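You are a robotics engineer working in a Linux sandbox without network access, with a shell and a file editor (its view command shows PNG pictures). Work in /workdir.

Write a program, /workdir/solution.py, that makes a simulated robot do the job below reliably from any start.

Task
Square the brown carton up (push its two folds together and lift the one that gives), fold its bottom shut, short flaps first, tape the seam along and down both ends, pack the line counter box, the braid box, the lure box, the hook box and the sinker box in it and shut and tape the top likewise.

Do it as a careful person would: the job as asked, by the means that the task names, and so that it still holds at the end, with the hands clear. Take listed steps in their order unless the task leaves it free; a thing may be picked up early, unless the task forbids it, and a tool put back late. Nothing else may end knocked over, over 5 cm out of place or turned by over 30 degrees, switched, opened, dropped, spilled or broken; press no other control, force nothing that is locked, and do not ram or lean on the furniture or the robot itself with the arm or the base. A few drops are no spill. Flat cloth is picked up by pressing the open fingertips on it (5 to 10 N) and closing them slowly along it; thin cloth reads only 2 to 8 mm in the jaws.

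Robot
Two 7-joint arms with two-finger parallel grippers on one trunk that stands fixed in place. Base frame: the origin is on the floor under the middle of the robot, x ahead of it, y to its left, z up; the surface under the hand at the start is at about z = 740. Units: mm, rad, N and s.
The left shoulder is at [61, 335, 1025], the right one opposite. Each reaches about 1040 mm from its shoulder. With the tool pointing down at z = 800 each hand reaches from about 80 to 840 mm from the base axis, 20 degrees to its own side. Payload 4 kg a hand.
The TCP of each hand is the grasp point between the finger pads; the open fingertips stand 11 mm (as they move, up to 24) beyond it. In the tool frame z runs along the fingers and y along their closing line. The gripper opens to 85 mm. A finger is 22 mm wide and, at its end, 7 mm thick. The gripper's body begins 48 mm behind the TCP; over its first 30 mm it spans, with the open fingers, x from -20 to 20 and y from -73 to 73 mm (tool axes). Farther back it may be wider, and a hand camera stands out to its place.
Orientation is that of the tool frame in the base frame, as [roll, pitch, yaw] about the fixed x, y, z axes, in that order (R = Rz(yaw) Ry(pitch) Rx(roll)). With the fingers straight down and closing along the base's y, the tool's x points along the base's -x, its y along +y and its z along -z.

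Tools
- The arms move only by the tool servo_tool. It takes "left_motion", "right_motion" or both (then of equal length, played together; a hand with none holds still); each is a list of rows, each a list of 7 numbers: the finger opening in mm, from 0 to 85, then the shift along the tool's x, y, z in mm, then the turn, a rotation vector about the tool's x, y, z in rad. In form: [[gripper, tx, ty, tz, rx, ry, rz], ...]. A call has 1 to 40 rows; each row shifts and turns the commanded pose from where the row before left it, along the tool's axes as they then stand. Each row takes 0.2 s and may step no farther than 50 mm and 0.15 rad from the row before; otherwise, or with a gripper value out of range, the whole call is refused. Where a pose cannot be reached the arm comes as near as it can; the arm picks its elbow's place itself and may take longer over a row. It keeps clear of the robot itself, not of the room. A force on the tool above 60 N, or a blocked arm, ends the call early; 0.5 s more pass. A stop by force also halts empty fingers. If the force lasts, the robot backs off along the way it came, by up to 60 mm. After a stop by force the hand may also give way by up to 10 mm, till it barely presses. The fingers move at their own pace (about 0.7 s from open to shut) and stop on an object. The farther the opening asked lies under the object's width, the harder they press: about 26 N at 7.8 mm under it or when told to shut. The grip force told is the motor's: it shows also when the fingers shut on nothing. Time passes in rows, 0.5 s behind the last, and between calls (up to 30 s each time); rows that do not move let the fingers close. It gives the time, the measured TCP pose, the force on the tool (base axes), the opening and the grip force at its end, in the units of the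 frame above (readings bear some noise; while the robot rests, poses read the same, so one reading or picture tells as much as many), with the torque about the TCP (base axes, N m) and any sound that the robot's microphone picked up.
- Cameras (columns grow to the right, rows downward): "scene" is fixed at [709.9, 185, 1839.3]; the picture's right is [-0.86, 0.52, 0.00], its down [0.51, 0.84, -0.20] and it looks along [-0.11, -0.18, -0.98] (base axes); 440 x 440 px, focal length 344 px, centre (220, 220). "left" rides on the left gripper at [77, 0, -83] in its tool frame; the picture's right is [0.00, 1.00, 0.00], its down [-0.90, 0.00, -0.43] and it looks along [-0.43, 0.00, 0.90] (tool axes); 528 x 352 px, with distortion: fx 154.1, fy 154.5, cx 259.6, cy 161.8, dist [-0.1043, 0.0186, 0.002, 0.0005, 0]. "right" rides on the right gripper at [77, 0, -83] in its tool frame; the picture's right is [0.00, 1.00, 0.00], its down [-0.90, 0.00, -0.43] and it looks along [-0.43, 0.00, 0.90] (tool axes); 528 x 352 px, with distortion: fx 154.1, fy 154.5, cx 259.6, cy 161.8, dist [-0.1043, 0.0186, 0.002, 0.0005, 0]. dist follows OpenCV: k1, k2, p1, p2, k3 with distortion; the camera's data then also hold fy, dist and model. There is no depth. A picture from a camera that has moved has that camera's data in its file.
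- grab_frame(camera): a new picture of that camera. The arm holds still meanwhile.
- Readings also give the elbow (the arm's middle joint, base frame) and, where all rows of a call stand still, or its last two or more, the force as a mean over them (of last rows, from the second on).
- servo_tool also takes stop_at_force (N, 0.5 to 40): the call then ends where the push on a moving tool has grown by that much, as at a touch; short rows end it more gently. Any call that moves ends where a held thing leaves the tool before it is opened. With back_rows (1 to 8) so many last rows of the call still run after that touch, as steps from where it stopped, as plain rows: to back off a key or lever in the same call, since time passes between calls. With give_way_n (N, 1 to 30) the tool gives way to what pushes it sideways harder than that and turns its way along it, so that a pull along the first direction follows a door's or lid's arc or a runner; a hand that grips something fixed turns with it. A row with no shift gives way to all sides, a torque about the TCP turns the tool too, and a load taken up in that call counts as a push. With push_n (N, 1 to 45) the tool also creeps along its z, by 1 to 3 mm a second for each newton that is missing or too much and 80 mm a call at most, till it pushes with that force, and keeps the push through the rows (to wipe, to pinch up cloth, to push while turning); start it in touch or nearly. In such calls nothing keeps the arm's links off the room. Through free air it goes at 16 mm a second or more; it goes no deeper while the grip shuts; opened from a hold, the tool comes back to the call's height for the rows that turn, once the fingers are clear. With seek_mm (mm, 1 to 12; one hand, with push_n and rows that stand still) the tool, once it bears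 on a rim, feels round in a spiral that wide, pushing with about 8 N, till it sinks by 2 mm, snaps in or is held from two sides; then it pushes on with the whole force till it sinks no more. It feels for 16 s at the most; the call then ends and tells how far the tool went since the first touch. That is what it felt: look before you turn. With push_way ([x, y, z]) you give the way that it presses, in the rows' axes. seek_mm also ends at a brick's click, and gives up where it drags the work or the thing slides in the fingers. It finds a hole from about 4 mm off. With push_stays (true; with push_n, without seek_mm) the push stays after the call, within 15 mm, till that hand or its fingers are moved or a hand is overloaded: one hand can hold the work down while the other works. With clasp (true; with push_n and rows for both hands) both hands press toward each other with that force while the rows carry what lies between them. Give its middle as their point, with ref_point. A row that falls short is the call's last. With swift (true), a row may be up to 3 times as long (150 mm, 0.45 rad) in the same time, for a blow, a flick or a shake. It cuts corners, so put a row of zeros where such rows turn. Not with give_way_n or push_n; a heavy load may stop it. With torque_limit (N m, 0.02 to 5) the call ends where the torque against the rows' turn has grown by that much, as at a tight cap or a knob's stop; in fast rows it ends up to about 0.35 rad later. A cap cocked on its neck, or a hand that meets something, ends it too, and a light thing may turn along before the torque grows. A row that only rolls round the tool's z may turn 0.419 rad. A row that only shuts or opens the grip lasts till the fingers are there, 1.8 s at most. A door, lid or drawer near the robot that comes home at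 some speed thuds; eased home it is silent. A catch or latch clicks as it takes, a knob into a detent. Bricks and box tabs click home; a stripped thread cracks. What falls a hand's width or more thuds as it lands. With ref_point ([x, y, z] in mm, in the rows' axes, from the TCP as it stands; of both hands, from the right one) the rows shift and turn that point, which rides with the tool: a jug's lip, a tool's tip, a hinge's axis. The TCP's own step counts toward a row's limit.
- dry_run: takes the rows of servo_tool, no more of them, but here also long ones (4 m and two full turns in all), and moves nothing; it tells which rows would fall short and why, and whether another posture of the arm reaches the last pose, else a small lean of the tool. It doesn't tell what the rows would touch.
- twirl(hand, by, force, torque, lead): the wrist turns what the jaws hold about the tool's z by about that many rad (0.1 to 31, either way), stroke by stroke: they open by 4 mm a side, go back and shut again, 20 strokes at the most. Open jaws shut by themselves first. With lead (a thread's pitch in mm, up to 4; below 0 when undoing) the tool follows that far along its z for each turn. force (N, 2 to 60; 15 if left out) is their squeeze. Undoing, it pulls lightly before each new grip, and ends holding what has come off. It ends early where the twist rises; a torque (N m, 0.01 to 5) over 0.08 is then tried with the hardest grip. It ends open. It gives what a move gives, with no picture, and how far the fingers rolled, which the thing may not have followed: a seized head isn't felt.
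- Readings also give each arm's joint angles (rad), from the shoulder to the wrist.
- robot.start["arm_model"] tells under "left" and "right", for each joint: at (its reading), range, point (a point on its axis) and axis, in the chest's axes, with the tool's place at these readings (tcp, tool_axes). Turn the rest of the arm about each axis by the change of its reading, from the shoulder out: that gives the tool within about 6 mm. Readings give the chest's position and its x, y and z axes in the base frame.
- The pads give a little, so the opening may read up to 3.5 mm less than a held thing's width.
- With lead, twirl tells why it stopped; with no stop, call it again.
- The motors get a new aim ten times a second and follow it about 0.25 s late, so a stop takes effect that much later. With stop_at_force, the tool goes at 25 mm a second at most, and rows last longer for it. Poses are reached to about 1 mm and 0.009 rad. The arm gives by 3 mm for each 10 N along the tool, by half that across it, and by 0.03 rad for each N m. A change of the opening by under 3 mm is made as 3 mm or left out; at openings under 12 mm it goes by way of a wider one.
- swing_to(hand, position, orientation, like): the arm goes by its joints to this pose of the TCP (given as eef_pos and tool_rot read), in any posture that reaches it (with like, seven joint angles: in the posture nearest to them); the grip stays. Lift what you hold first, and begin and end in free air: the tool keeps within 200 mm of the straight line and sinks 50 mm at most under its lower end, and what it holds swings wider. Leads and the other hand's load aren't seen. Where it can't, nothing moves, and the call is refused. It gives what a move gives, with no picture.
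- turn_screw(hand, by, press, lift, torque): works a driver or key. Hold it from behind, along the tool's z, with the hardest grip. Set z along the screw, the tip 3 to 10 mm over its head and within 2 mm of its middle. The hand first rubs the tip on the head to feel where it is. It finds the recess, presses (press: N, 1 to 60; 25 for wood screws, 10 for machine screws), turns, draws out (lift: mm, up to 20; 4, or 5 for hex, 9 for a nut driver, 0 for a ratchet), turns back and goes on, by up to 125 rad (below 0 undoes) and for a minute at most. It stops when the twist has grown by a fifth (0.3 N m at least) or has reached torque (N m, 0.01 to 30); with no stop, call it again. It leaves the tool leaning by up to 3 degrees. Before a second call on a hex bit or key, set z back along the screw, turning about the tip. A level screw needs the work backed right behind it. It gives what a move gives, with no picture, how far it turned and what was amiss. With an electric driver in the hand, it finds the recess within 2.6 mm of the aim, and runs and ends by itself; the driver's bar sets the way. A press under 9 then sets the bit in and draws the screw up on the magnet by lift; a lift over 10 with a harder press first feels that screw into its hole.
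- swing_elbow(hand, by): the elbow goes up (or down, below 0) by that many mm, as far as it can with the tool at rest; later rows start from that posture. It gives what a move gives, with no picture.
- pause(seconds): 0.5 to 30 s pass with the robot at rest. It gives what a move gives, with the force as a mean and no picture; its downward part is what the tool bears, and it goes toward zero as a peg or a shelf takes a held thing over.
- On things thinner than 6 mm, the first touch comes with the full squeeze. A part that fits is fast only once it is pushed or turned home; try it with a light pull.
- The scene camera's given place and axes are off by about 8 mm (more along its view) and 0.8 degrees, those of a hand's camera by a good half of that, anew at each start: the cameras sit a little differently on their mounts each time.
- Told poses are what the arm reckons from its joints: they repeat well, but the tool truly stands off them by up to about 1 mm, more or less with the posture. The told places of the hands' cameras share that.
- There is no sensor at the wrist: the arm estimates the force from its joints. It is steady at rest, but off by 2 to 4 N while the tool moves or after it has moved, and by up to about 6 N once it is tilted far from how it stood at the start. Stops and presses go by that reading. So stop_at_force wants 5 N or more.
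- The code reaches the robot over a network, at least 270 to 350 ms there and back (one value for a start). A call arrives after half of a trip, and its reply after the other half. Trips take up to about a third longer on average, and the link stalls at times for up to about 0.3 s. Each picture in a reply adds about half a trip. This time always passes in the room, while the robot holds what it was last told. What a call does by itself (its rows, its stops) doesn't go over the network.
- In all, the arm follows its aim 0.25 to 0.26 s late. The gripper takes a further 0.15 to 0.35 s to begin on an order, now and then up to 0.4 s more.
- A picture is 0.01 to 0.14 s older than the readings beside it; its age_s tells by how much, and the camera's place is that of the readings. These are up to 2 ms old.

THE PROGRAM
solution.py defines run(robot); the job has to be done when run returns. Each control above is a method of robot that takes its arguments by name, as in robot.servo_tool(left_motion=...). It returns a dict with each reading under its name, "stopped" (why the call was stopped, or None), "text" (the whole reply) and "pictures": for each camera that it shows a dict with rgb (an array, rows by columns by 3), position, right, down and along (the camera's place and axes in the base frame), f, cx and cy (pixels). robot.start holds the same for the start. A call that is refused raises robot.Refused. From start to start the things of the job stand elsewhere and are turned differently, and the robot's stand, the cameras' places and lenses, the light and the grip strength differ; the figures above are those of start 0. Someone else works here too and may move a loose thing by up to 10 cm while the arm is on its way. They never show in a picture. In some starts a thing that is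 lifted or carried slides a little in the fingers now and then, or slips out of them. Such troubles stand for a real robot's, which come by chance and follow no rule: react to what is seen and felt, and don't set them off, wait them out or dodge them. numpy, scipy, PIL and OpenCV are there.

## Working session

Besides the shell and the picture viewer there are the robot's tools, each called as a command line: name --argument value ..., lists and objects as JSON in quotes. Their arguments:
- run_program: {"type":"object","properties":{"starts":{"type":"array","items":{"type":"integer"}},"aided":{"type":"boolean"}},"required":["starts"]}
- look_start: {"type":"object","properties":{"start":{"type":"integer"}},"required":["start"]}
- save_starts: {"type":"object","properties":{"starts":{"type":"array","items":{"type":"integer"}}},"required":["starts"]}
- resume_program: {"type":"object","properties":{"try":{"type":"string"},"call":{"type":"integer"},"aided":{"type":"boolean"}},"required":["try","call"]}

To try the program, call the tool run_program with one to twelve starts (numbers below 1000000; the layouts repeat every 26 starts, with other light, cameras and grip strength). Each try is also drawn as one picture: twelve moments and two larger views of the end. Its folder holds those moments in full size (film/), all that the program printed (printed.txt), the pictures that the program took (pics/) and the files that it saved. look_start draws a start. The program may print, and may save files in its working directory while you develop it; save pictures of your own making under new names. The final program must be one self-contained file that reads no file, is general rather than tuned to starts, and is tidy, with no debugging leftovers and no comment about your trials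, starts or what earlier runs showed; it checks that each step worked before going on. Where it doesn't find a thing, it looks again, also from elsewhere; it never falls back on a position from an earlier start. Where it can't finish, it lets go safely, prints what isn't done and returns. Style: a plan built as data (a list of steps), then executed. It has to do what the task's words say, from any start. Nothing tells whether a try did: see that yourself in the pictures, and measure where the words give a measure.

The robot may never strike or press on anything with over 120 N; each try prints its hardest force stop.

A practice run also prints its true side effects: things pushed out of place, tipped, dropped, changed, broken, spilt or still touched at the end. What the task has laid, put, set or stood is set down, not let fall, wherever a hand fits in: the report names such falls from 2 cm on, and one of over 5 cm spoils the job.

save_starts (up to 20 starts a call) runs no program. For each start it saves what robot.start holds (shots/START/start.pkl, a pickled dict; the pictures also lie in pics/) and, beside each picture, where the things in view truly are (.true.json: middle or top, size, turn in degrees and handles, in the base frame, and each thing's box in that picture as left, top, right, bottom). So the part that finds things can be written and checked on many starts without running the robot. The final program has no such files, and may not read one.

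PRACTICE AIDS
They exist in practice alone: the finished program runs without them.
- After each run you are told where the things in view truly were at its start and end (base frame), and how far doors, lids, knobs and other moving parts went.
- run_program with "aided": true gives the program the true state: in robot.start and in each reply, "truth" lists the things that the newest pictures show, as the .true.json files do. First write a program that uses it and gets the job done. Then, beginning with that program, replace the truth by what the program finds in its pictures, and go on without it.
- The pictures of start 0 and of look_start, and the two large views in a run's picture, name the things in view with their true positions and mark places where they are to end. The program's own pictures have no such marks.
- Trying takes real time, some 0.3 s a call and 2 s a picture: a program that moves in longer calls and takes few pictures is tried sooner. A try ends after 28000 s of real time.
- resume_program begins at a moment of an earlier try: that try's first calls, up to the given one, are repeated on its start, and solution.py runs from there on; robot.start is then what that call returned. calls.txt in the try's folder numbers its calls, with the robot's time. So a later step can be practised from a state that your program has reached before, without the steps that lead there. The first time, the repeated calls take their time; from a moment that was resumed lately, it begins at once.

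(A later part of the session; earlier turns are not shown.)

View /workdir/v/m0.png

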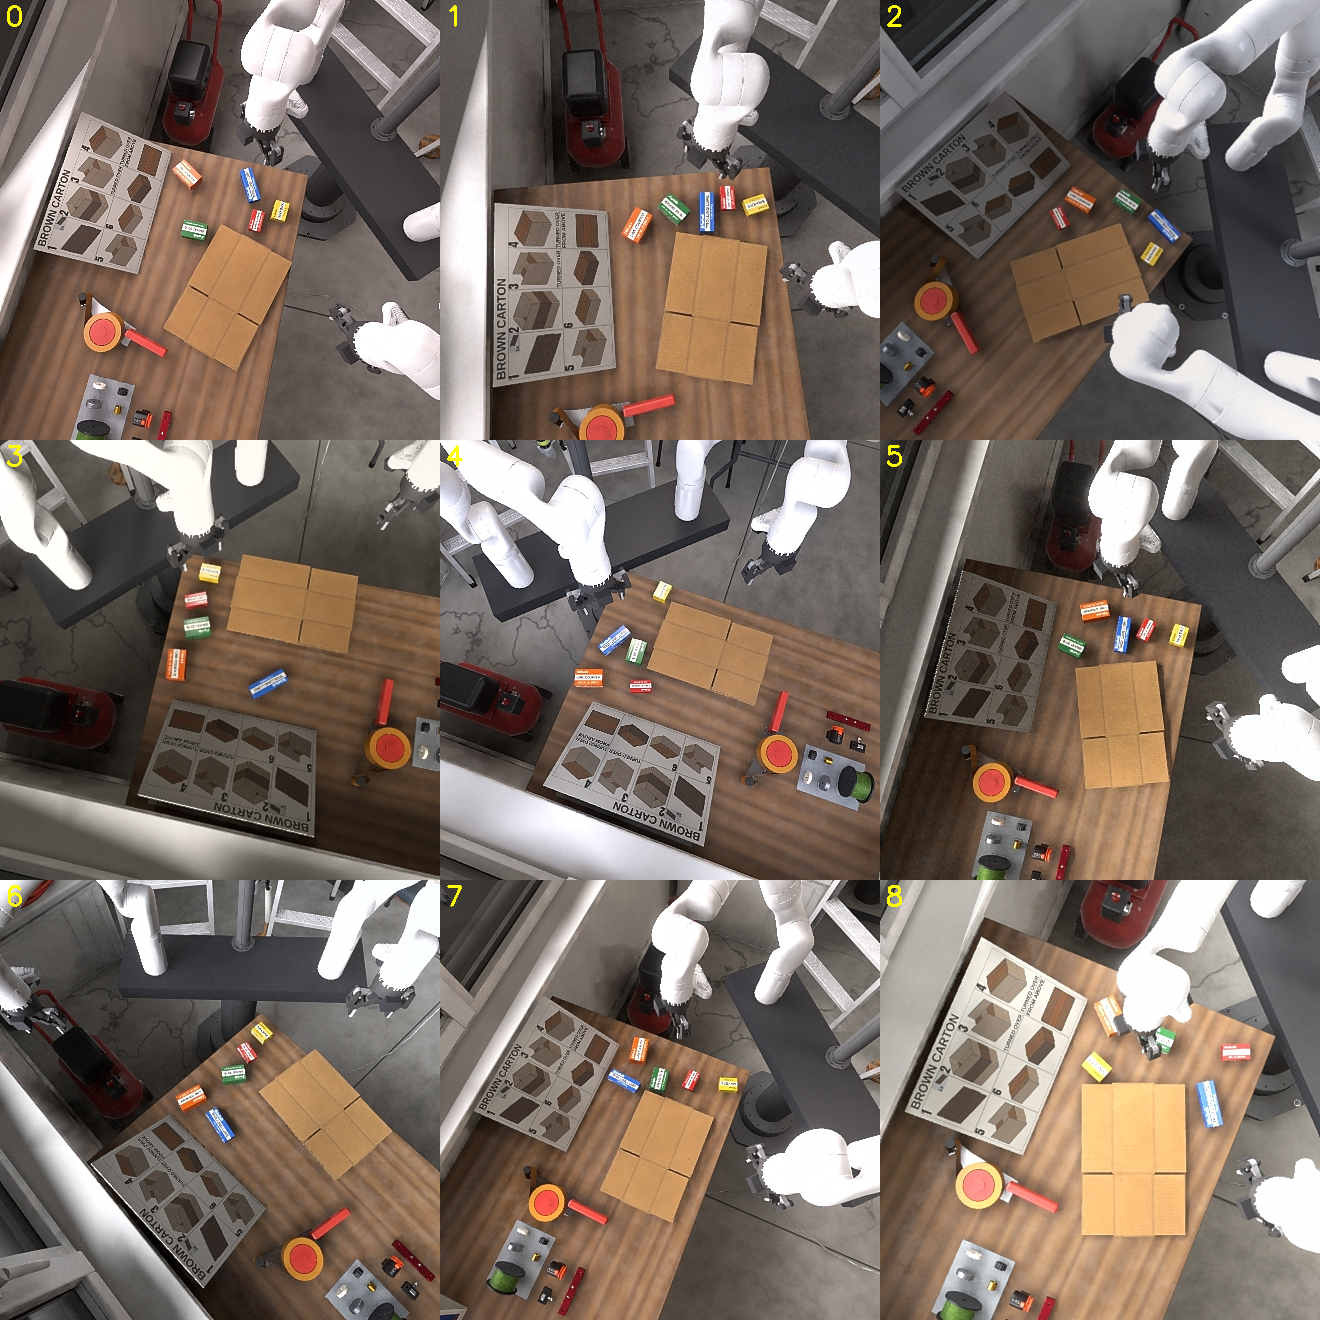

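View /workdir/v/m1.png

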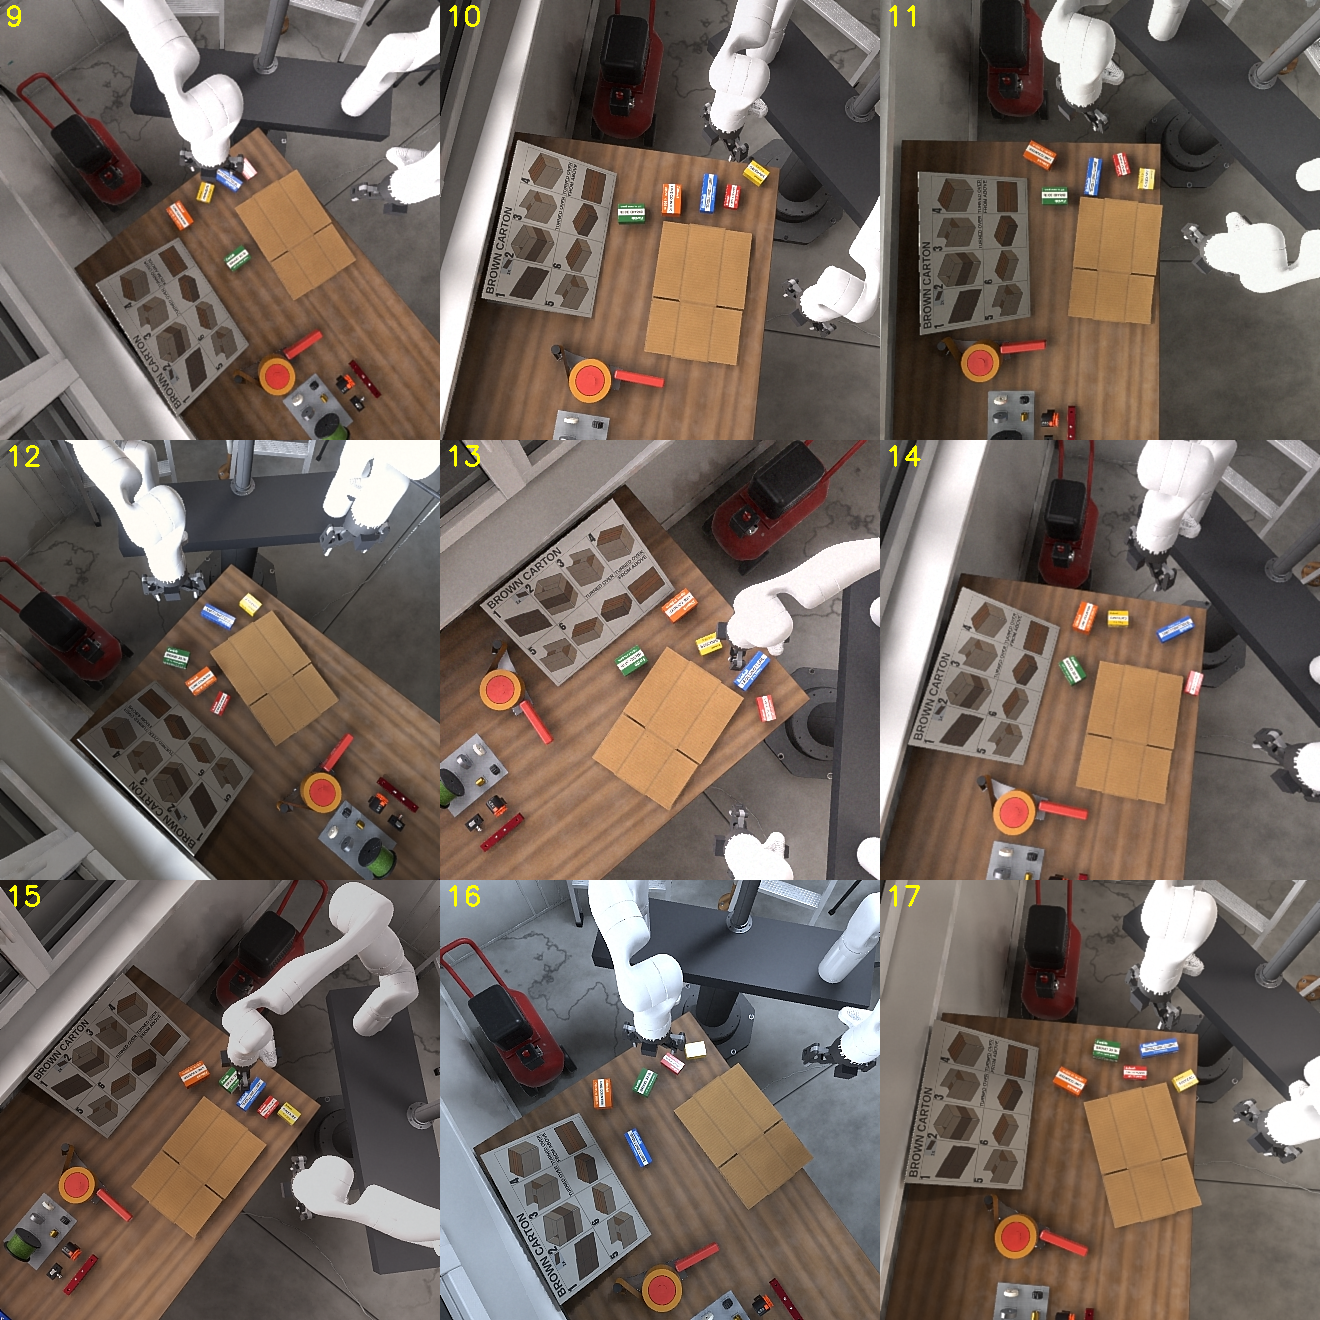

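View /workdir/v/m2.png

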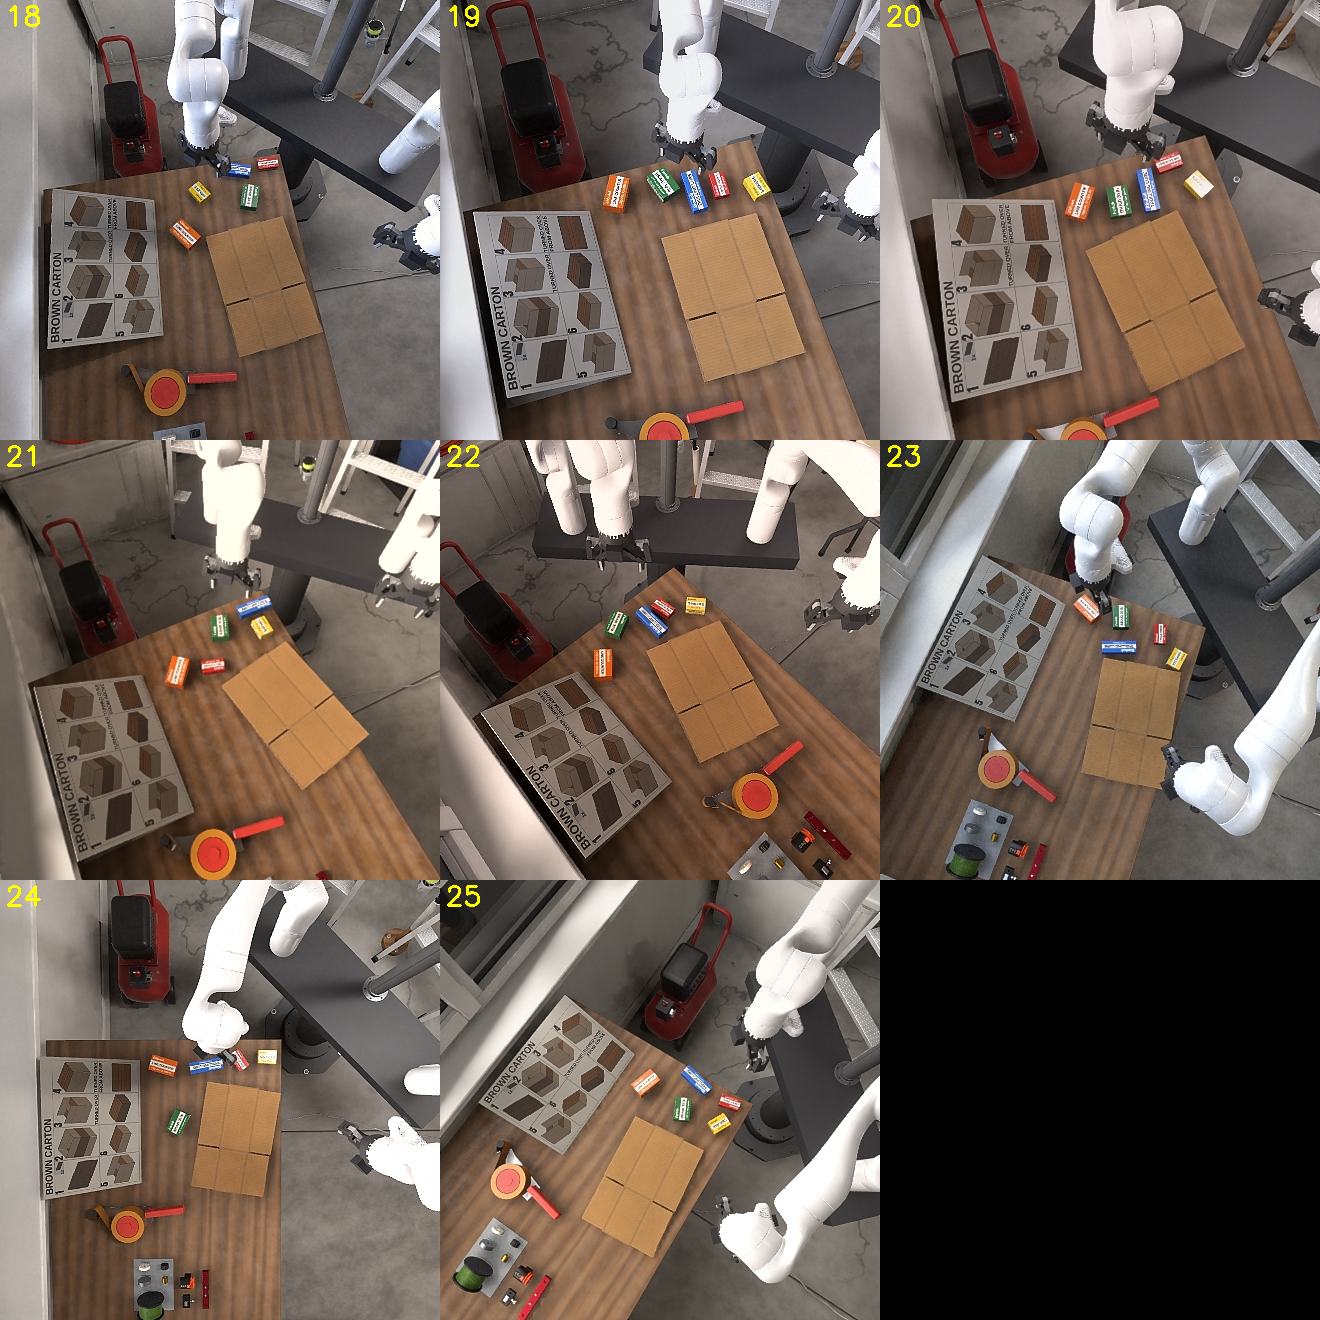

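```bash
cd /workdir; python3 -c "
import json,glob
for s in range(26):
    T={}
    for c in ('scene','left','right'):
        for t in json.load(open(f'shots/{s}/pics/000_{c}.true.json'))['things']: T[t['name']]=t
    print('---',s)
    for n,t in T.items():
        if s<2 or 'inside' in n or 'box' in n and s<4 or ('carton' not in n and 'box' not in n): print('  ',{k:v for k,v in t.items() if k!='box'})
    if s>=2: print('   ',[n.replace('brown carton ','') for n in T if 'carton' in n])
"; 
```

```text
--- 0
   {'name': 'line counter box', 'centre': [600.0, -205.0, 760.0], 'size': [85.0, 52.0, 40.0], 'yaw': 102.0, 'tilt': 0, 'foot_top_z': [740.0, 780.0]}
   {'name': 'brown carton inside', 'top': [731.0, 266.0, 818.0], 'size': [208.0, 138.0], 'yaw': -151.0}
   {'name': 'braid box', 'centre': [676.0, -33.0, 758.0], 'size': [75.0, 52.0, 36.0], 'yaw': -44.0, 'tilt': 0, 'foot_top_z': [740.0, 776.0]}
   {'name': 'lure box', 'centre': [444.0, -69.0, 754.0], 'size': [110.0, 38.0, 28.0], 'yaw': -107.0, 'tilt': 0, 'foot_top_z': [740.0, 768.0]}
   {'name': 'hook box', 'centre': [491.0, 42.0, 752.0], 'size': [66.0, 38.0, 24.0], 'yaw': -137.0, 'tilt': 0, 'foot_top_z': [740.0, 764.0]}
   {'name': 'sinker box', 'centre': [410.0, 55.0, 754.0], 'size': [60.0, 44.0, 28.0], 'yaw': -139.0, 'tilt': 0, 'foot_top_z': [740.0, 768.0]}
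   {'name': 'brown carton back bottom flap', 'centre': [579.0, 231.0, 751.0], 'handles': [[533.0, 239.0, 751.0]], 'moves': 'turns', 'axis': [-0.87, -0.49, 0.0], 'pivot': [598.0, 197.0, 751.0], 'now': 0.0, 'shut_open': [90.0, 0.0]}
   {'name': 'brown carton front bottom flap', 'centre': [710.0, 304.0, 742.0], 'handles': [[726.0, 348.0, 742.0]], 'moves': 'turns', 'axis': [0.87, 0.49, 0.0], 'pivot': [728.0, 271.0, 742.0], 'now': 0.0, 'shut_open': [90.0, 0.0]}
   {'name': 'brown carton left bottom flap', 'centre': [742.0, 318.0, 748.0], 'handles': [[707.0, 332.0, 749.0]], 'moves': 'turns', 'axis': [-0.87, -0.49, 0.03], 'pivot': [761.0, 285.0, 748.0], 'now': 0.0, 'shut_open': [90.0, 0.0]}
   {'name': 'brown carton back wall', 'centre': [623.0, 153.0, 751.0], 'moves': 'turns', 'axis': [-0.49, 0.87, 0.0], 'pivot': [527.0, 99.0, 749.0], 'now': 178.0, 'shut_open': [90.0, 0.0]}
   {'name': 'brown carton back top flap', 'centre': [666.0, 76.0, 751.0], 'handles': [[681.0, 50.0, 751.0]], 'moves': 'turns', 'axis': [0.87, 0.49, 0.0], 'pivot': [648.0, 109.0, 751.0], 'now': 0.0, 'shut_open': [90.0, 0.0]}
   {'name': 'brown carton left wall', 'centre': [784.0, 244.0, 748.0], 'moves': 'turns', 'axis': [-0.49, 0.87, 0.0], 'pivot': [718.0, 207.0, 749.0], 'now': 2.0, 'shut_open': [90.0, 0.0]}
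--- 1
   {'name': 'line counter box', 'centre': [602.0, -210.0, 760.0], 'size': [85.0, 52.0, 40.0], 'yaw': -167.0, 'tilt': 0, 'foot_top_z': [740.0, 780.0]}
   {'name': 'brown carton inside', 'top': [676.0, 161.0, 818.0], 'size': [208.0, 138.0], 'yaw': -149.0}
   {'name': 'braid box', 'centre': [501.0, -163.0, 758.0], 'size': [75.0, 52.0, 36.0], 'yaw': 88.0, 'tilt': 0, 'foot_top_z': [740.0, 776.0]}
   {'name': 'lure box', 'centre': [448.0, -89.0, 754.0], 'size': [110.0, 38.0, 28.0], 'yaw': -140.0, 'tilt': 0, 'foot_top_z': [740.0, 768.0]}
   {'name': 'hook box', 'centre': [378.0, -70.0, 752.0], 'size': [66.0, 38.0, 24.0], 'yaw': -138.0, 'tilt': 0, 'foot_top_z': [740.0, 764.0]}
   {'name': 'sinker box', 'centre': [344.0, 2.0, 754.0], 'size': [60.0, 44.0, 28.0], 'yaw': -31.0, 'tilt': 0, 'foot_top_z': [740.0, 768.0]}
   {'name': 'brown carton back bottom flap', 'centre': [525.0, 121.0, 751.0], 'handles': [[479.0, 128.0, 751.0]], 'moves': 'turns', 'axis': [-0.86, -0.52, 0.0], 'pivot': [544.0, 89.0, 751.0], 'now': 0.0, 'shut_open': [90.0, 0.0]}
   {'name': 'brown carton front bottom flap', 'centre': [653.0, 199.0, 742.0], 'handles': [[668.0, 243.0, 742.0]], 'moves': 'turns', 'axis': [0.86, 0.52, 0.0], 'pivot': [673.0, 166.0, 742.0], 'now': 0.0, 'shut_open': [90.0, 0.0]}
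   {'name': 'brown carton back wall', 'centre': [571.0, 45.0, 751.0], 'moves': 'turns', 'axis': [-0.52, 0.86, 0.0], 'pivot': [477.0, -12.0, 749.0], 'now': 178.0, 'shut_open': [90.0, 0.0]}
   {'name': 'brown carton left bottom flap', 'centre': [685.0, 214.0, 748.0], 'handles': [[649.0, 227.0, 749.0]], 'moves': 'turns', 'axis': [-0.86, -0.52, 0.03], 'pivot': [705.0, 181.0, 748.0], 'now': 0.0, 'shut_open': [90.0, 0.0]}
   {'name': 'brown carton left wall', 'centre': [729.0, 141.0, 748.0], 'moves': 'turns', 'axis': [-0.52, 0.86, 0.0], 'pivot': [665.0, 102.0, 749.0], 'now': 2.0, 'shut_open': [90.0, 0.0]}
   {'name': 'brown carton back top flap', 'centre': [617.0, -31.0, 751.0], 'handles': [[632.0, -56.0, 751.0]], 'moves': 'turns', 'axis': [0.86, 0.52, 0.0], 'pivot': [597.0, 2.0, 751.0], 'now': 0.0, 'shut_open': [90.0, 0.0]}
   {'name': 'brown carton front top flap', 'centre': [745.0, 47.0, 742.0], 'handles': [[760.0, 21.0, 742.0]], 'moves': 'turns', 'axis': [-0.86, -0.52, 0.0], 'pivot': [725.0, 79.0, 742.0], 'now': 0.0, 'shut_open': [90.0, 0.0]}
   {'name': 'brown carton left top flap', 'centre': [773.0, 68.0, 748.0], 'handles': [[788.0, 43.0, 748.0]], 'moves': 'turns', 'axis': [0.86, 0.52, -0.03], 'pivot': [753.0, 101.0, 748.0], 'now': 0.0, 'shut_open': [90.0, 0.0]}
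--- 2
   {'name': 'line counter box', 'centre': [602.0, -220.0, 760.0], 'size': [85.0, 52.0, 40.0], 'yaw': 145.0, 'tilt': 0, 'foot_top_z': [740.0, 780.0]}
   {'name': 'brown carton inside', 'top': [688.0, 91.0, 818.0], 'size': [208.0, 138.0], 'yaw': -165.0}
   {'name': 'braid box', 'centre': [455.0, -205.0, 758.0], 'size': [75.0, 52.0, 36.0], 'yaw': 139.0, 'tilt': 0, 'foot_top_z': [740.0, 776.0]}
   {'name': 'lure box', 'centre': [347.0, -116.0, 754.0], 'size': [110.0, 38.0, 28.0], 'yaw': -54.0, 'tilt': 0, 'foot_top_z': [740.0, 768.0]}
   {'name': 'hook box', 'centre': [671.0, -170.0, 752.0], 'size': [66.0, 38.0, 24.0], 'yaw': 112.0, 'tilt': 0, 'foot_top_z': [740.0, 764.0]}
   {'name': 'sinker box', 'centre': [396.0, -31.0, 754.0], 'size': [60.0, 44.0, 28.0], 'yaw': 51.0, 'tilt': 0, 'foot_top_z': [740.0, 768.0]}
    ['inside', 'back bottom flap', 'back wall', 'front bottom flap', 'left bottom flap', 'left wall', 'back top flap', 'front top flap', 'left top flap']
--- 3
   {'name': 'line counter box', 'centre': [485.0, -221.0, 760.0], 'size': [85.0, 52.0, 40.0], 'yaw': -37.0, 'tilt': 0, 'foot_top_z': [740.0, 780.0]}
   {'name': 'brown carton inside', 'top': [535.0, 264.0, 818.0], 'size': [208.0, 138.0], 'yaw': -135.0}
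   {'name': 'braid box', 'centre': [423.0, -109.0, 758.0], 'size': [75.0, 52.0, 36.0], 'yaw': -115.0, 'tilt': 0, 'foot_top_z': [740.0, 776.0]}
   {'name': 'lure box', 'centre': [678.0, -30.0, 754.0], 'size': [110.0, 38.0, 28.0], 'yaw': -95.0, 'tilt': 0, 'foot_top_z': [740.0, 768.0]}
   {'name': 'hook box', 'centre': [344.0, -64.0, 752.0], 'size': [66.0, 38.0, 24.0], 'yaw': -113.0, 'tilt': 0, 'foot_top_z': [740.0, 764.0]}
   {'name': 'sinker box', 'centre': [293.0, 20.0, 754.0], 'size': [60.0, 44.0, 28.0], 'yaw': -136.0, 'tilt': 0, 'foot_top_z': [740.0, 768.0]}
    ['inside', 'left bottom flap', 'front bottom flap', 'left wall', 'back top flap', 'back wall', 'left top flap', 'back bottom flap', 'front top flap']
--- 4
   {'name': 'brown carton inside', 'top': [619.0, 230.0, 818.0], 'size': [208.0, 138.0], 'yaw': -135.0}
    ['inside', 'left bottom flap', 'front bottom flap', 'back bottom flap', 'left wall', 'back wall', 'left top flap', 'front top flap', 'back top flap']
--- 5
   {'name': 'brown carton inside', 'top': [608.0, 260.0, 818.0], 'size': [208.0, 138.0], 'yaw': -117.0}
    ['inside', 'front bottom flap', 'left bottom flap', 'back bottom flap', 'left wall', 'back wall', 'back top flap', 'left top flap', 'front top flap']
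--- 6
   {'name': 'brown carton inside', 'top': [650.0, 355.0, 818.0], 'size': [208.0, 138.0], 'yaw': -140.0}
    ['inside', 'back bottom flap', 'right bottom flap', 'back wall', 'right wall', 'front bottom flap', 'left bottom flap', 'back top flap', 'right top flap', 'left wall', 'front top flap']
--- 7
   {'name': 'brown carton inside', 'top': [690.0, 159.0, 818.0], 'size': [208.0, 138.0], 'yaw': -135.0}
    ['inside', 'back bottom flap', 'front bottom flap', 'back top flap', 'left bottom flap', 'back wall', 'left wall']
--- 8
   {'name': 'brown carton inside', 'top': [618.0, 234.0, 818.0], 'size': [208.0, 138.0], 'yaw': -112.0}
    ['inside', 'back wall', 'back top flap', 'back bottom flap', 'left bottom flap', 'front bottom flap', 'left wall', 'carton leaflet', 'left top flap', 'front top flap']
--- 9
   {'name': 'brown carton inside', 'top': [577.0, 243.0, 818.0], 'size': [208.0, 138.0], 'yaw': -141.0}
    ['inside', 'back bottom flap', 'front bottom flap', 'left bottom flap', 'back wall', 'left wall', 'back top flap', 'front top flap', 'left top flap']
--- 10
   {'name': 'brown carton inside', 'top': [690.0, 230.0, 818.0], 'size': [208.0, 138.0], 'yaw': -135.0}
    ['inside', 'front bottom flap', 'left bottom flap', 'back bottom flap', 'left wall', 'back wall', 'back top flap', 'left top flap', 'front top flap']
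--- 11
   {'name': 'brown carton inside', 'top': [709.0, 170.0, 818.0], 'size': [208.0, 138.0], 'yaw': -140.0}
    ['inside', 'back bottom flap', 'front bottom flap', 'back wall', 'left bottom flap', 'left wall', 'back top flap', 'front top flap', 'left top flap']
--- 12
   {'name': 'brown carton inside', 'top': [708.0, 104.0, 818.0], 'size': [208.0, 138.0], 'yaw': -150.0}
    ['inside', 'back top flap', 'back bottom flap', 'back wall', 'front bottom flap', 'left bottom flap']
--- 13
   {'name': 'brown carton inside', 'top': [637.0, 128.0, 818.0], 'size': [208.0, 138.0], 'yaw': -119.0}
    ['inside', 'left bottom flap', 'front bottom flap', 'back wall', 'back bottom flap', 'back top flap', 'left wall', 'left top flap', 'front top flap']
--- 14
   {'name': 'brown carton inside', 'top': [669.0, 204.0, 818.0], 'size': [208.0, 138.0], 'yaw': -137.0}
    ['inside', 'front bottom flap', 'left bottom flap', 'back bottom flap', 'back top flap', 'back wall', 'left wall']
--- 15
   {'name': 'brown carton inside', 'top': [690.0, 159.0, 818.0], 'size': [208.0, 138.0], 'yaw': -135.0}
    ['inside', 'back top flap', 'back wall', 'back bottom flap', 'front bottom flap', 'left bottom flap', 'front top flap']
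--- 16
   {'name': 'brown carton inside', 'top': [669.0, 212.0, 818.0], 'size': [208.0, 138.0], 'yaw': -132.0}
    ['inside', 'back bottom flap', 'front bottom flap', 'left bottom flap', 'back wall', 'back top flap', 'left wall', 'front top flap', 'left top flap']
--- 17
   {'name': 'brown carton inside', 'top': [626.0, 246.0, 818.0], 'size': [208.0, 138.0], 'yaw': -116.0}
    ['inside', 'front bottom flap', 'left bottom flap', 'back bottom flap', 'left wall', 'back wall', 'back top flap', 'left top flap', 'front top flap']
--- 18
   {'name': 'brown carton inside', 'top': [671.0, 277.0, 818.0], 'size': [208.0, 138.0], 'yaw': -129.0}
    ['inside', 'back top flap', 'front bottom flap', 'left bottom flap', 'back wall', 'back bottom flap', 'left wall', 'carton leaflet']
--- 19
   {'name': 'brown carton inside', 'top': [690.0, 159.0, 818.0], 'size': [208.0, 138.0], 'yaw': -135.0}
    ['inside', 'back bottom flap', 'front bottom flap', 'back top flap', 'back wall', 'left bottom flap', 'left wall', 'front top flap', 'left top flap']
--- 20
   {'name': 'brown carton inside', 'top': [631.0, 177.0, 818.0], 'size': [208.0, 138.0], 'yaw': -128.0}
    ['inside', 'left bottom flap', 'front bottom flap', 'left wall', 'back bottom flap', 'left top flap', 'back wall', 'front top flap', 'back top flap']
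--- 21
   {'name': 'brown carton inside', 'top': [706.0, 228.0, 818.0], 'size': [208.0, 138.0], 'yaw': -124.0}
    ['inside', 'back bottom flap', 'back wall', 'front bottom flap', 'back top flap', 'left bottom flap', 'left wall']
--- 22
   {'name': 'brown carton inside', 'top': [687.0, 236.0, 818.0], 'size': [208.0, 138.0], 'yaw': -152.0}
    ['inside', 'front bottom flap', 'left bottom flap', 'back bottom flap', 'back top flap', 'left wall', 'back wall', 'left top flap', 'front top flap']
--- 23
   {'name': 'brown carton inside', 'top': [556.0, 258.0, 818.0], 'size': [208.0, 138.0], 'yaw': -126.0}
    ['inside', 'left bottom flap', 'front bottom flap', 'left wall', 'left top flap', 'back bottom flap', 'front top flap', 'back wall', 'back top flap', 'carton leaflet']
--- 24
   {'name': 'brown carton inside', 'top': [680.0, 104.0, 818.0], 'size': [208.0, 138.0], 'yaw': -144.0}
    ['inside', 'back top flap', 'back wall', 'back bottom flap', 'front bottom flap', 'left bottom flap', 'front top flap']
--- 25
   {'name': 'brown carton inside', 'top': [721.0, 295.0, 818.0], 'size': [208.0, 138.0], 'yaw': -129.0}
    ['inside', 'back bottom flap', 'front bottom flap', 'left bottom flap', 'back wall', 'left wall', 'back top flap', 'front top flap', 'left top flap']
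```

```bash
cd /workdir; python3 -c "
import pickle,numpy as np,cv2
from PIL import Image
for s in (19,20,8):
    d=pickle.load(open(f'shots/{s}/start.pkl','rb'))
    im=d['pictures']['scene']['rgb']
    Image.fromarray(cv2.resize(im,None,fx=3,fy=3,interpolation=cv2.INTER_CUBIC)).save(f'v/s{s}.png')
"; 
```

```text
(no output)
```

View /workdir/v/s19.png

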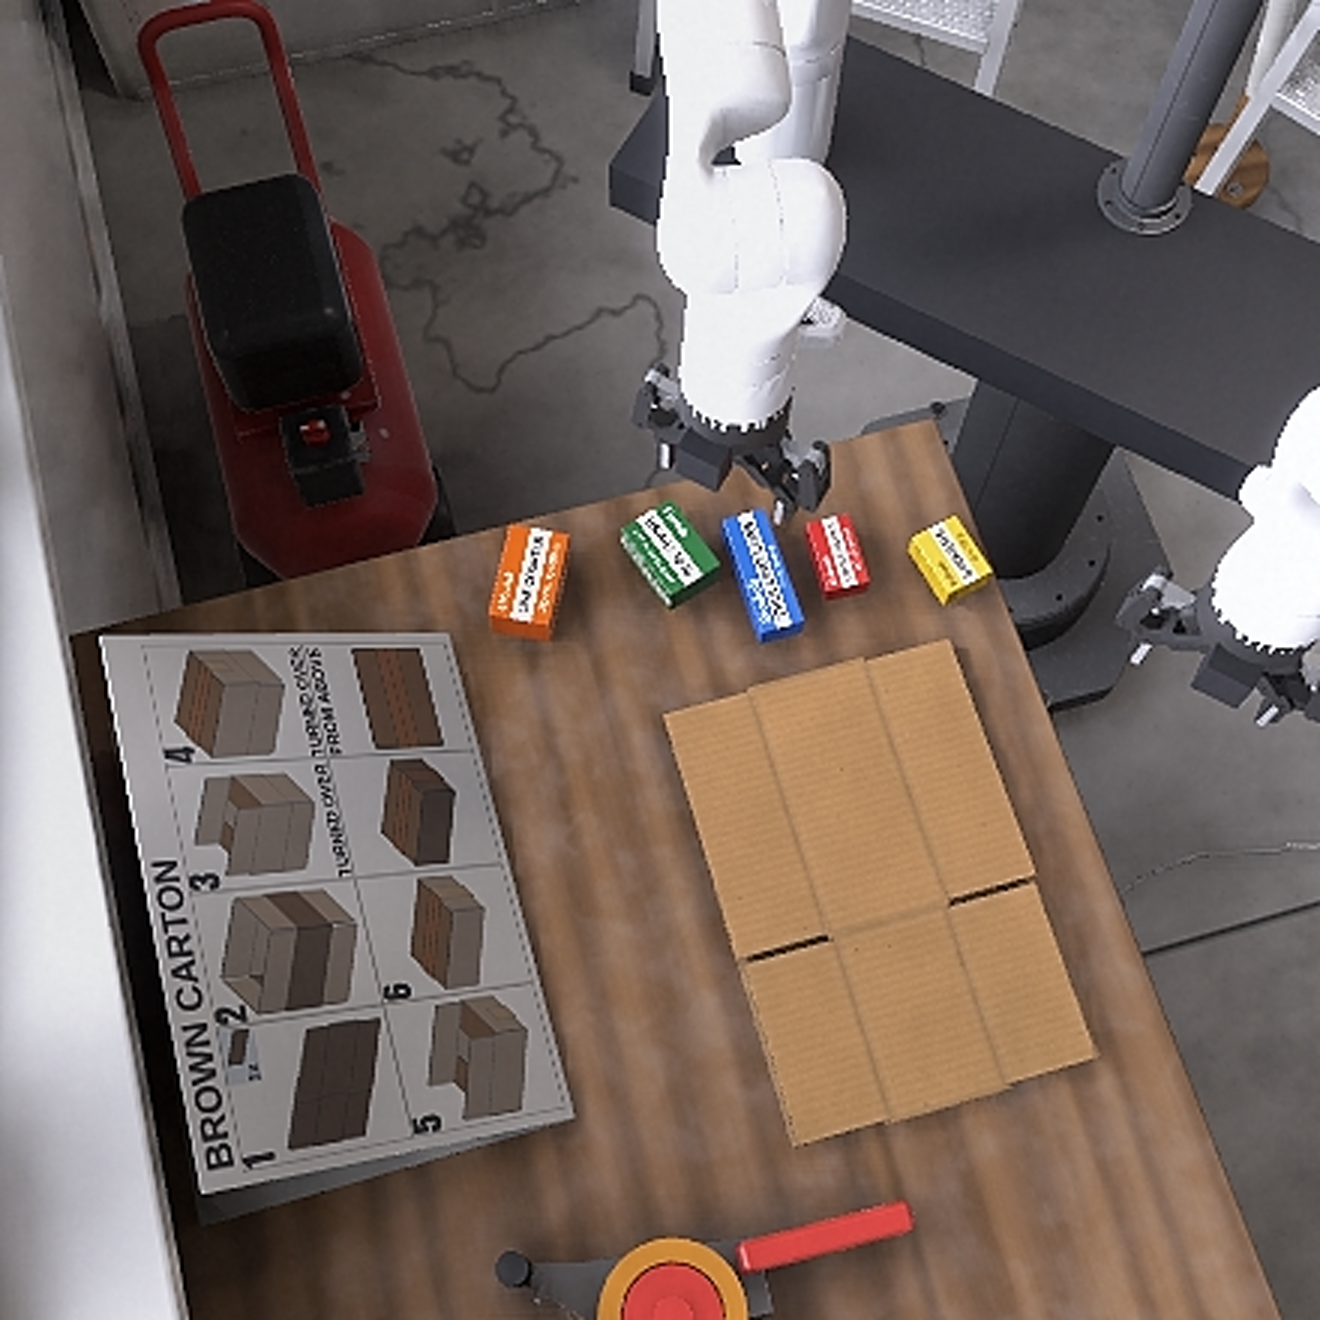

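```bash
cd /workdir; python3 -c "
import json,glob
for s in (6,8,18,23):
    T={}
    for c in ('scene','left','right'):
        for t in json.load(open(f'shots/{s}/pics/000_{c}.true.json'))['things']: T[t['name']]=t
    print('---',s)
    for n,t in T.items():
        if (s==6 and 'carton' in n) or 'leaflet' in n or ('carton' not in n and 'box' not in n): print('  ',{k:v for k,v in t.items() if k!='box'})
"; 
```

```text
--- 6
   {'name': 'brown carton inside', 'top': [650.0, 355.0, 818.0], 'size': [208.0, 138.0], 'yaw': -140.0}
   {'name': 'brown carton back bottom flap', 'centre': [506.0, 293.0, 751.0], 'handles': [[460.0, 293.0, 751.0]], 'moves': 'turns', 'axis': [-0.77, -0.64, 0.0], 'pivot': [531.0, 264.0, 751.0], 'now': 0.0, 'shut_open': [90.0, 0.0]}
   {'name': 'brown carton right bottom flap', 'centre': [482.0, 267.0, 744.0], 'handles': [[481.0, 306.0, 744.0]], 'moves': 'turns', 'axis': [0.77, 0.64, -0.03], 'pivot': [506.0, 238.0, 744.0], 'now': -0.0, 'shut_open': [90.0, 0.0]}
   {'name': 'brown carton back wall', 'centre': [563.0, 225.0, 751.0], 'moves': 'turns', 'axis': [-0.64, 0.77, 0.0], 'pivot': [479.0, 154.0, 749.0], 'now': 178.0, 'shut_open': [90.0, 0.0]}
   {'name': 'brown carton right wall', 'centre': [536.0, 202.0, 744.0], 'moves': 'turns', 'axis': [-0.64, 0.77, 0.0], 'pivot': [594.0, 250.0, 743.0], 'now': 2.0, 'shut_open': [90.0, 0.0]}
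   {'name': 'brown carton front bottom flap', 'centre': [622.0, 389.0, 742.0], 'handles': [[630.0, 435.0, 742.0]], 'moves': 'turns', 'axis': [0.77, 0.64, 0.0], 'pivot': [646.0, 360.0, 742.0], 'now': 0.0, 'shut_open': [90.0, 0.0]}
   {'name': 'brown carton left bottom flap', 'centre': [651.0, 408.0, 748.0], 'handles': [[614.0, 416.0, 749.0]], 'moves': 'turns', 'axis': [-0.77, -0.64, 0.03], 'pivot': [675.0, 379.0, 748.0], 'now': 0.0, 'shut_open': [90.0, 0.0]}
   {'name': 'brown carton back top flap', 'centre': [620.0, 156.0, 751.0], 'handles': [[639.0, 134.0, 751.0]], 'moves': 'turns', 'axis': [0.77, 0.64, 0.0], 'pivot': [596.0, 186.0, 751.0], 'now': 0.0, 'shut_open': [90.0, 0.0]}
   {'name': 'brown carton right top flap', 'centre': [591.0, 137.0, 744.0], 'handles': [[610.0, 114.0, 744.0]], 'moves': 'turns', 'axis': [-0.77, -0.64, 0.03], 'pivot': [566.0, 166.0, 744.0], 'now': -0.0, 'shut_open': [90.0, 0.0]}
   {'name': 'brown carton left wall', 'centre': [705.0, 343.0, 748.0], 'moves': 'turns', 'axis': [-0.64, 0.77, 0.0], 'pivot': [648.0, 295.0, 749.0], 'now': 2.0, 'shut_open': [90.0, 0.0]}
   {'name': 'brown carton front top flap', 'centre': [735.0, 252.0, 742.0], 'handles': [[754.0, 229.0, 742.0]], 'moves': 'turns', 'axis': [-0.77, -0.64, 0.0], 'pivot': [711.0, 282.0, 742.0], 'now': 0.0, 'shut_open': [90.0, 0.0]}
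--- 8
   {'name': 'carton leaflet', 'centre': [837.0, -215.0, 825.0], 'size': [420.0, 293.0, 170.0], 'yaw': -134.0, 'tilt': 0, 'foot_top_z': [740.0, 910.0]}
--- 18
   {'name': 'carton leaflet', 'centre': [893.0, -207.0, 825.0], 'size': [420.0, 293.0, 170.0], 'yaw': -138.0, 'tilt': 0, 'foot_top_z': [740.0, 910.0]}
--- 23
   {'name': 'carton leaflet', 'centre': [831.0, -236.0, 825.0], 'size': [420.0, 293.0, 170.0], 'yaw': -137.0, 'tilt': 0, 'foot_top_z': [740.0, 910.0]}
```

```bash
cd /workdir; cat > tools.py <<'E'
import pickle,json,numpy as np,cv2
from PIL import Image
def start(s): return pickle.load(open(f'shots/{s}/start.pkl','rb'))
def truth(s):
    T={}
    for c in ('scene','left','right'):
        for t in json.load(open(f'shots/{s}/pics/000_{c}.true.json'))['things']: T[t['name']]=t
    return T
def loadpic(path):
    p=json.load(open(path[:-4]+'.json')); p['rgb']=np.array(Image.open(path).convert('RGB')); return p
def proj(p,X):
    X=np.asarray(X,float)-np.asarray(p['position'])
    z=X@np.asarray(p['along']); x=X@np.asarray(p['right'])/z; y=X@np.asarray(p['down'])/z
    if 'dist' in p:
        k1,k2,p1,p2,k3=p['dist']; r2=x*x+y*y; g=1+k1*r2+k2*r2*r2+k3*r2**3
        x,y=x*g+2*p1*x*y+p2*(r2+2*x*x), y*g+p1*(r2+2*y*y)+2*p2*x*y
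    return np.stack([p['cx']+p['f']*x,p['cy']+p.get('fy',p['f'])*y],-1)
def ray(p,uv):
    uv=np.asarray(uv,float)
    xd=(uv[...,0]-p['cx'])/p['f']; yd=(uv[...,1]-p['cy'])/p.get('fy',p['f']); x,y=xd,yd
    if 'dist' in p:
        k1,k2,p1,p2,k3=p['dist']
        for _ in range(30):
            r2=x*x+y*y; g=1+k1*r2+k2*r2*r2+k3*r2**3
            x,y=(xd-2*p1*x*y-p2*(r2+2*x*x))/g,(yd-p1*(r2+2*y*y)-2*p2*x*y)/g
    return np.asarray(p['along'])+x[...,None]*np.asarray(p['right'])+y[...,None]*np.asarray(p['down'])
def hit(p,uv,z):
    d=ray(p,uv); o=np.asarray(p['position']); return o+d*((z-o[2])/d[...,2])[...,None]
def rect(p,o,ex,ey,w,h,res):
    u,v=np.meshgrid((np.arange(int(w/res))+.5)*res-w/2,(np.arange(int(h/res))+.5)*res-h/2)
    X=np.asarray(o)+u[...,None]*np.asarray(ex)+v[...,None]*np.asarray(ey)
    m=(proj(p,X)-0.5).astype(np.float32)
    return cv2.remap(p['rgb'],m[...,0],m[...,1],cv2.INTER_CUBIC)
def top(p,c,z,w,h,res):
    # x up, y left
    return rect(p,[c[0],c[1],z],[0,-1,0],[-1,0,0],w,h,res)
def save(im,n): Image.fromarray(im).save(n)
E
python3 -c "
from tools import *
ims=[]
for s in range(26):
    p=start(s)['pictures']['scene']
    im=top(p,(750,100),745,1100,1100,2.5); cv2.putText(im,str(s),(5,25),0,0.9,(255,255,0),2)
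    for x in range(200,1300,200):
        cv2.line(im,(0,int((1300-x)/2.5)),(440,int((1300-x)/2.5)),(0,255,255),1)
    for y in range(-400,700,200):
        cv2.line(im,(int((650-y)/2.5),0),(int((650-y)/2.5),440),(0,255,255) if y else (255,0,255),1)
    ims.append(im)
ims+=[ims[0]*0]*2
save(np.vstack([np.hstack(ims[4*r:4*r+4]) for r in range(3)]),'v/t0.png')
save(np.vstack([np.hstack(ims[4*r:4*r+4]) for r in range(3,7)]),'v/t1.png')
T=truth(6)
o=np.array(T['brown carton back wall']['pivot']); 
a=np.radians(-140); ex=-np.array([np.cos(a),np.sin(a),0]); ey=np.cross([0,0,1],ex)
o[2]=740
R=np.array([ex,ey,[0,0,1]])
for n,t in T.items():
    if 'carton' in n: print(n,{k:np.round((np.array(t[k])-o)@R.T,0).tolist() for k in ('top','centre','pivot','handles') if k in t}, np.round(R@t['axis'],2) if 'axis' in t else '')
p=start(20)['pictures']['scene']
im=p['rgb'][190:410,40:220]; save(cv2.resize(np.rot90(im,-1),None,fx=6,fy=6,interpolation=cv2.INTER_CUBIC),'v/leaf.png')
"
```

```text
brown carton inside {'top': [260.0, 44.0, 78.0]} 
brown carton back bottom flap {'centre': [110.0, 89.0, 11.0], 'pivot': [111.0, 51.0, 11.0], 'handles': [[75.0, 119.0, 11.0]]} [-1.  0.  0.]
brown carton right bottom flap {'centre': [75.0, 85.0, 4.0], 'pivot': [75.0, 47.0, 4.0], 'handles': [[99.0, 115.0, 4.0]]} [ 1.   -0.   -0.03]
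brown carton back wall {'centre': [110.0, 0.0, 11.0], 'pivot': [0.0, 0.0, 9.0]} [0. 1. 0.]
brown carton right wall {'centre': [75.0, 0.0, 4.0], 'pivot': [150.0, -0.0, 3.0]} [0. 1. 0.]
brown carton front bottom flap {'centre': [261.0, 88.0, 2.0], 'pivot': [260.0, 50.0, 2.0], 'handles': [[296.0, 118.0, 2.0]]} [ 1. -0.  0.]
brown carton left bottom flap {'centre': [295.0, 84.0, 8.0], 'pivot': [295.0, 46.0, 8.0], 'handles': [[272.0, 114.0, 9.0]]} [-1.    0.    0.03]
brown carton back top flap {'centre': [109.0, -89.0, 11.0], 'pivot': [110.0, -51.0, 11.0], 'handles': [[110.0, -118.0, 11.0]]} [ 1. -0.  0.]
brown carton right top flap {'centre': [75.0, -85.0, 4.0], 'pivot': [74.0, -47.0, 4.0], 'handles': [[75.0, -115.0, 4.0]]} [-1.    0.    0.03]
brown carton left wall {'centre': [295.0, -0.0, 8.0], 'pivot': [220.0, -1.0, 9.0]} [0. 1. 0.]
brown carton front top flap {'centre': [259.0, -89.0, 2.0], 'pivot': [260.0, -51.0, 2.0], 'handles': [[259.0, -119.0, 2.0]]} [-1.  0.  0.]
```

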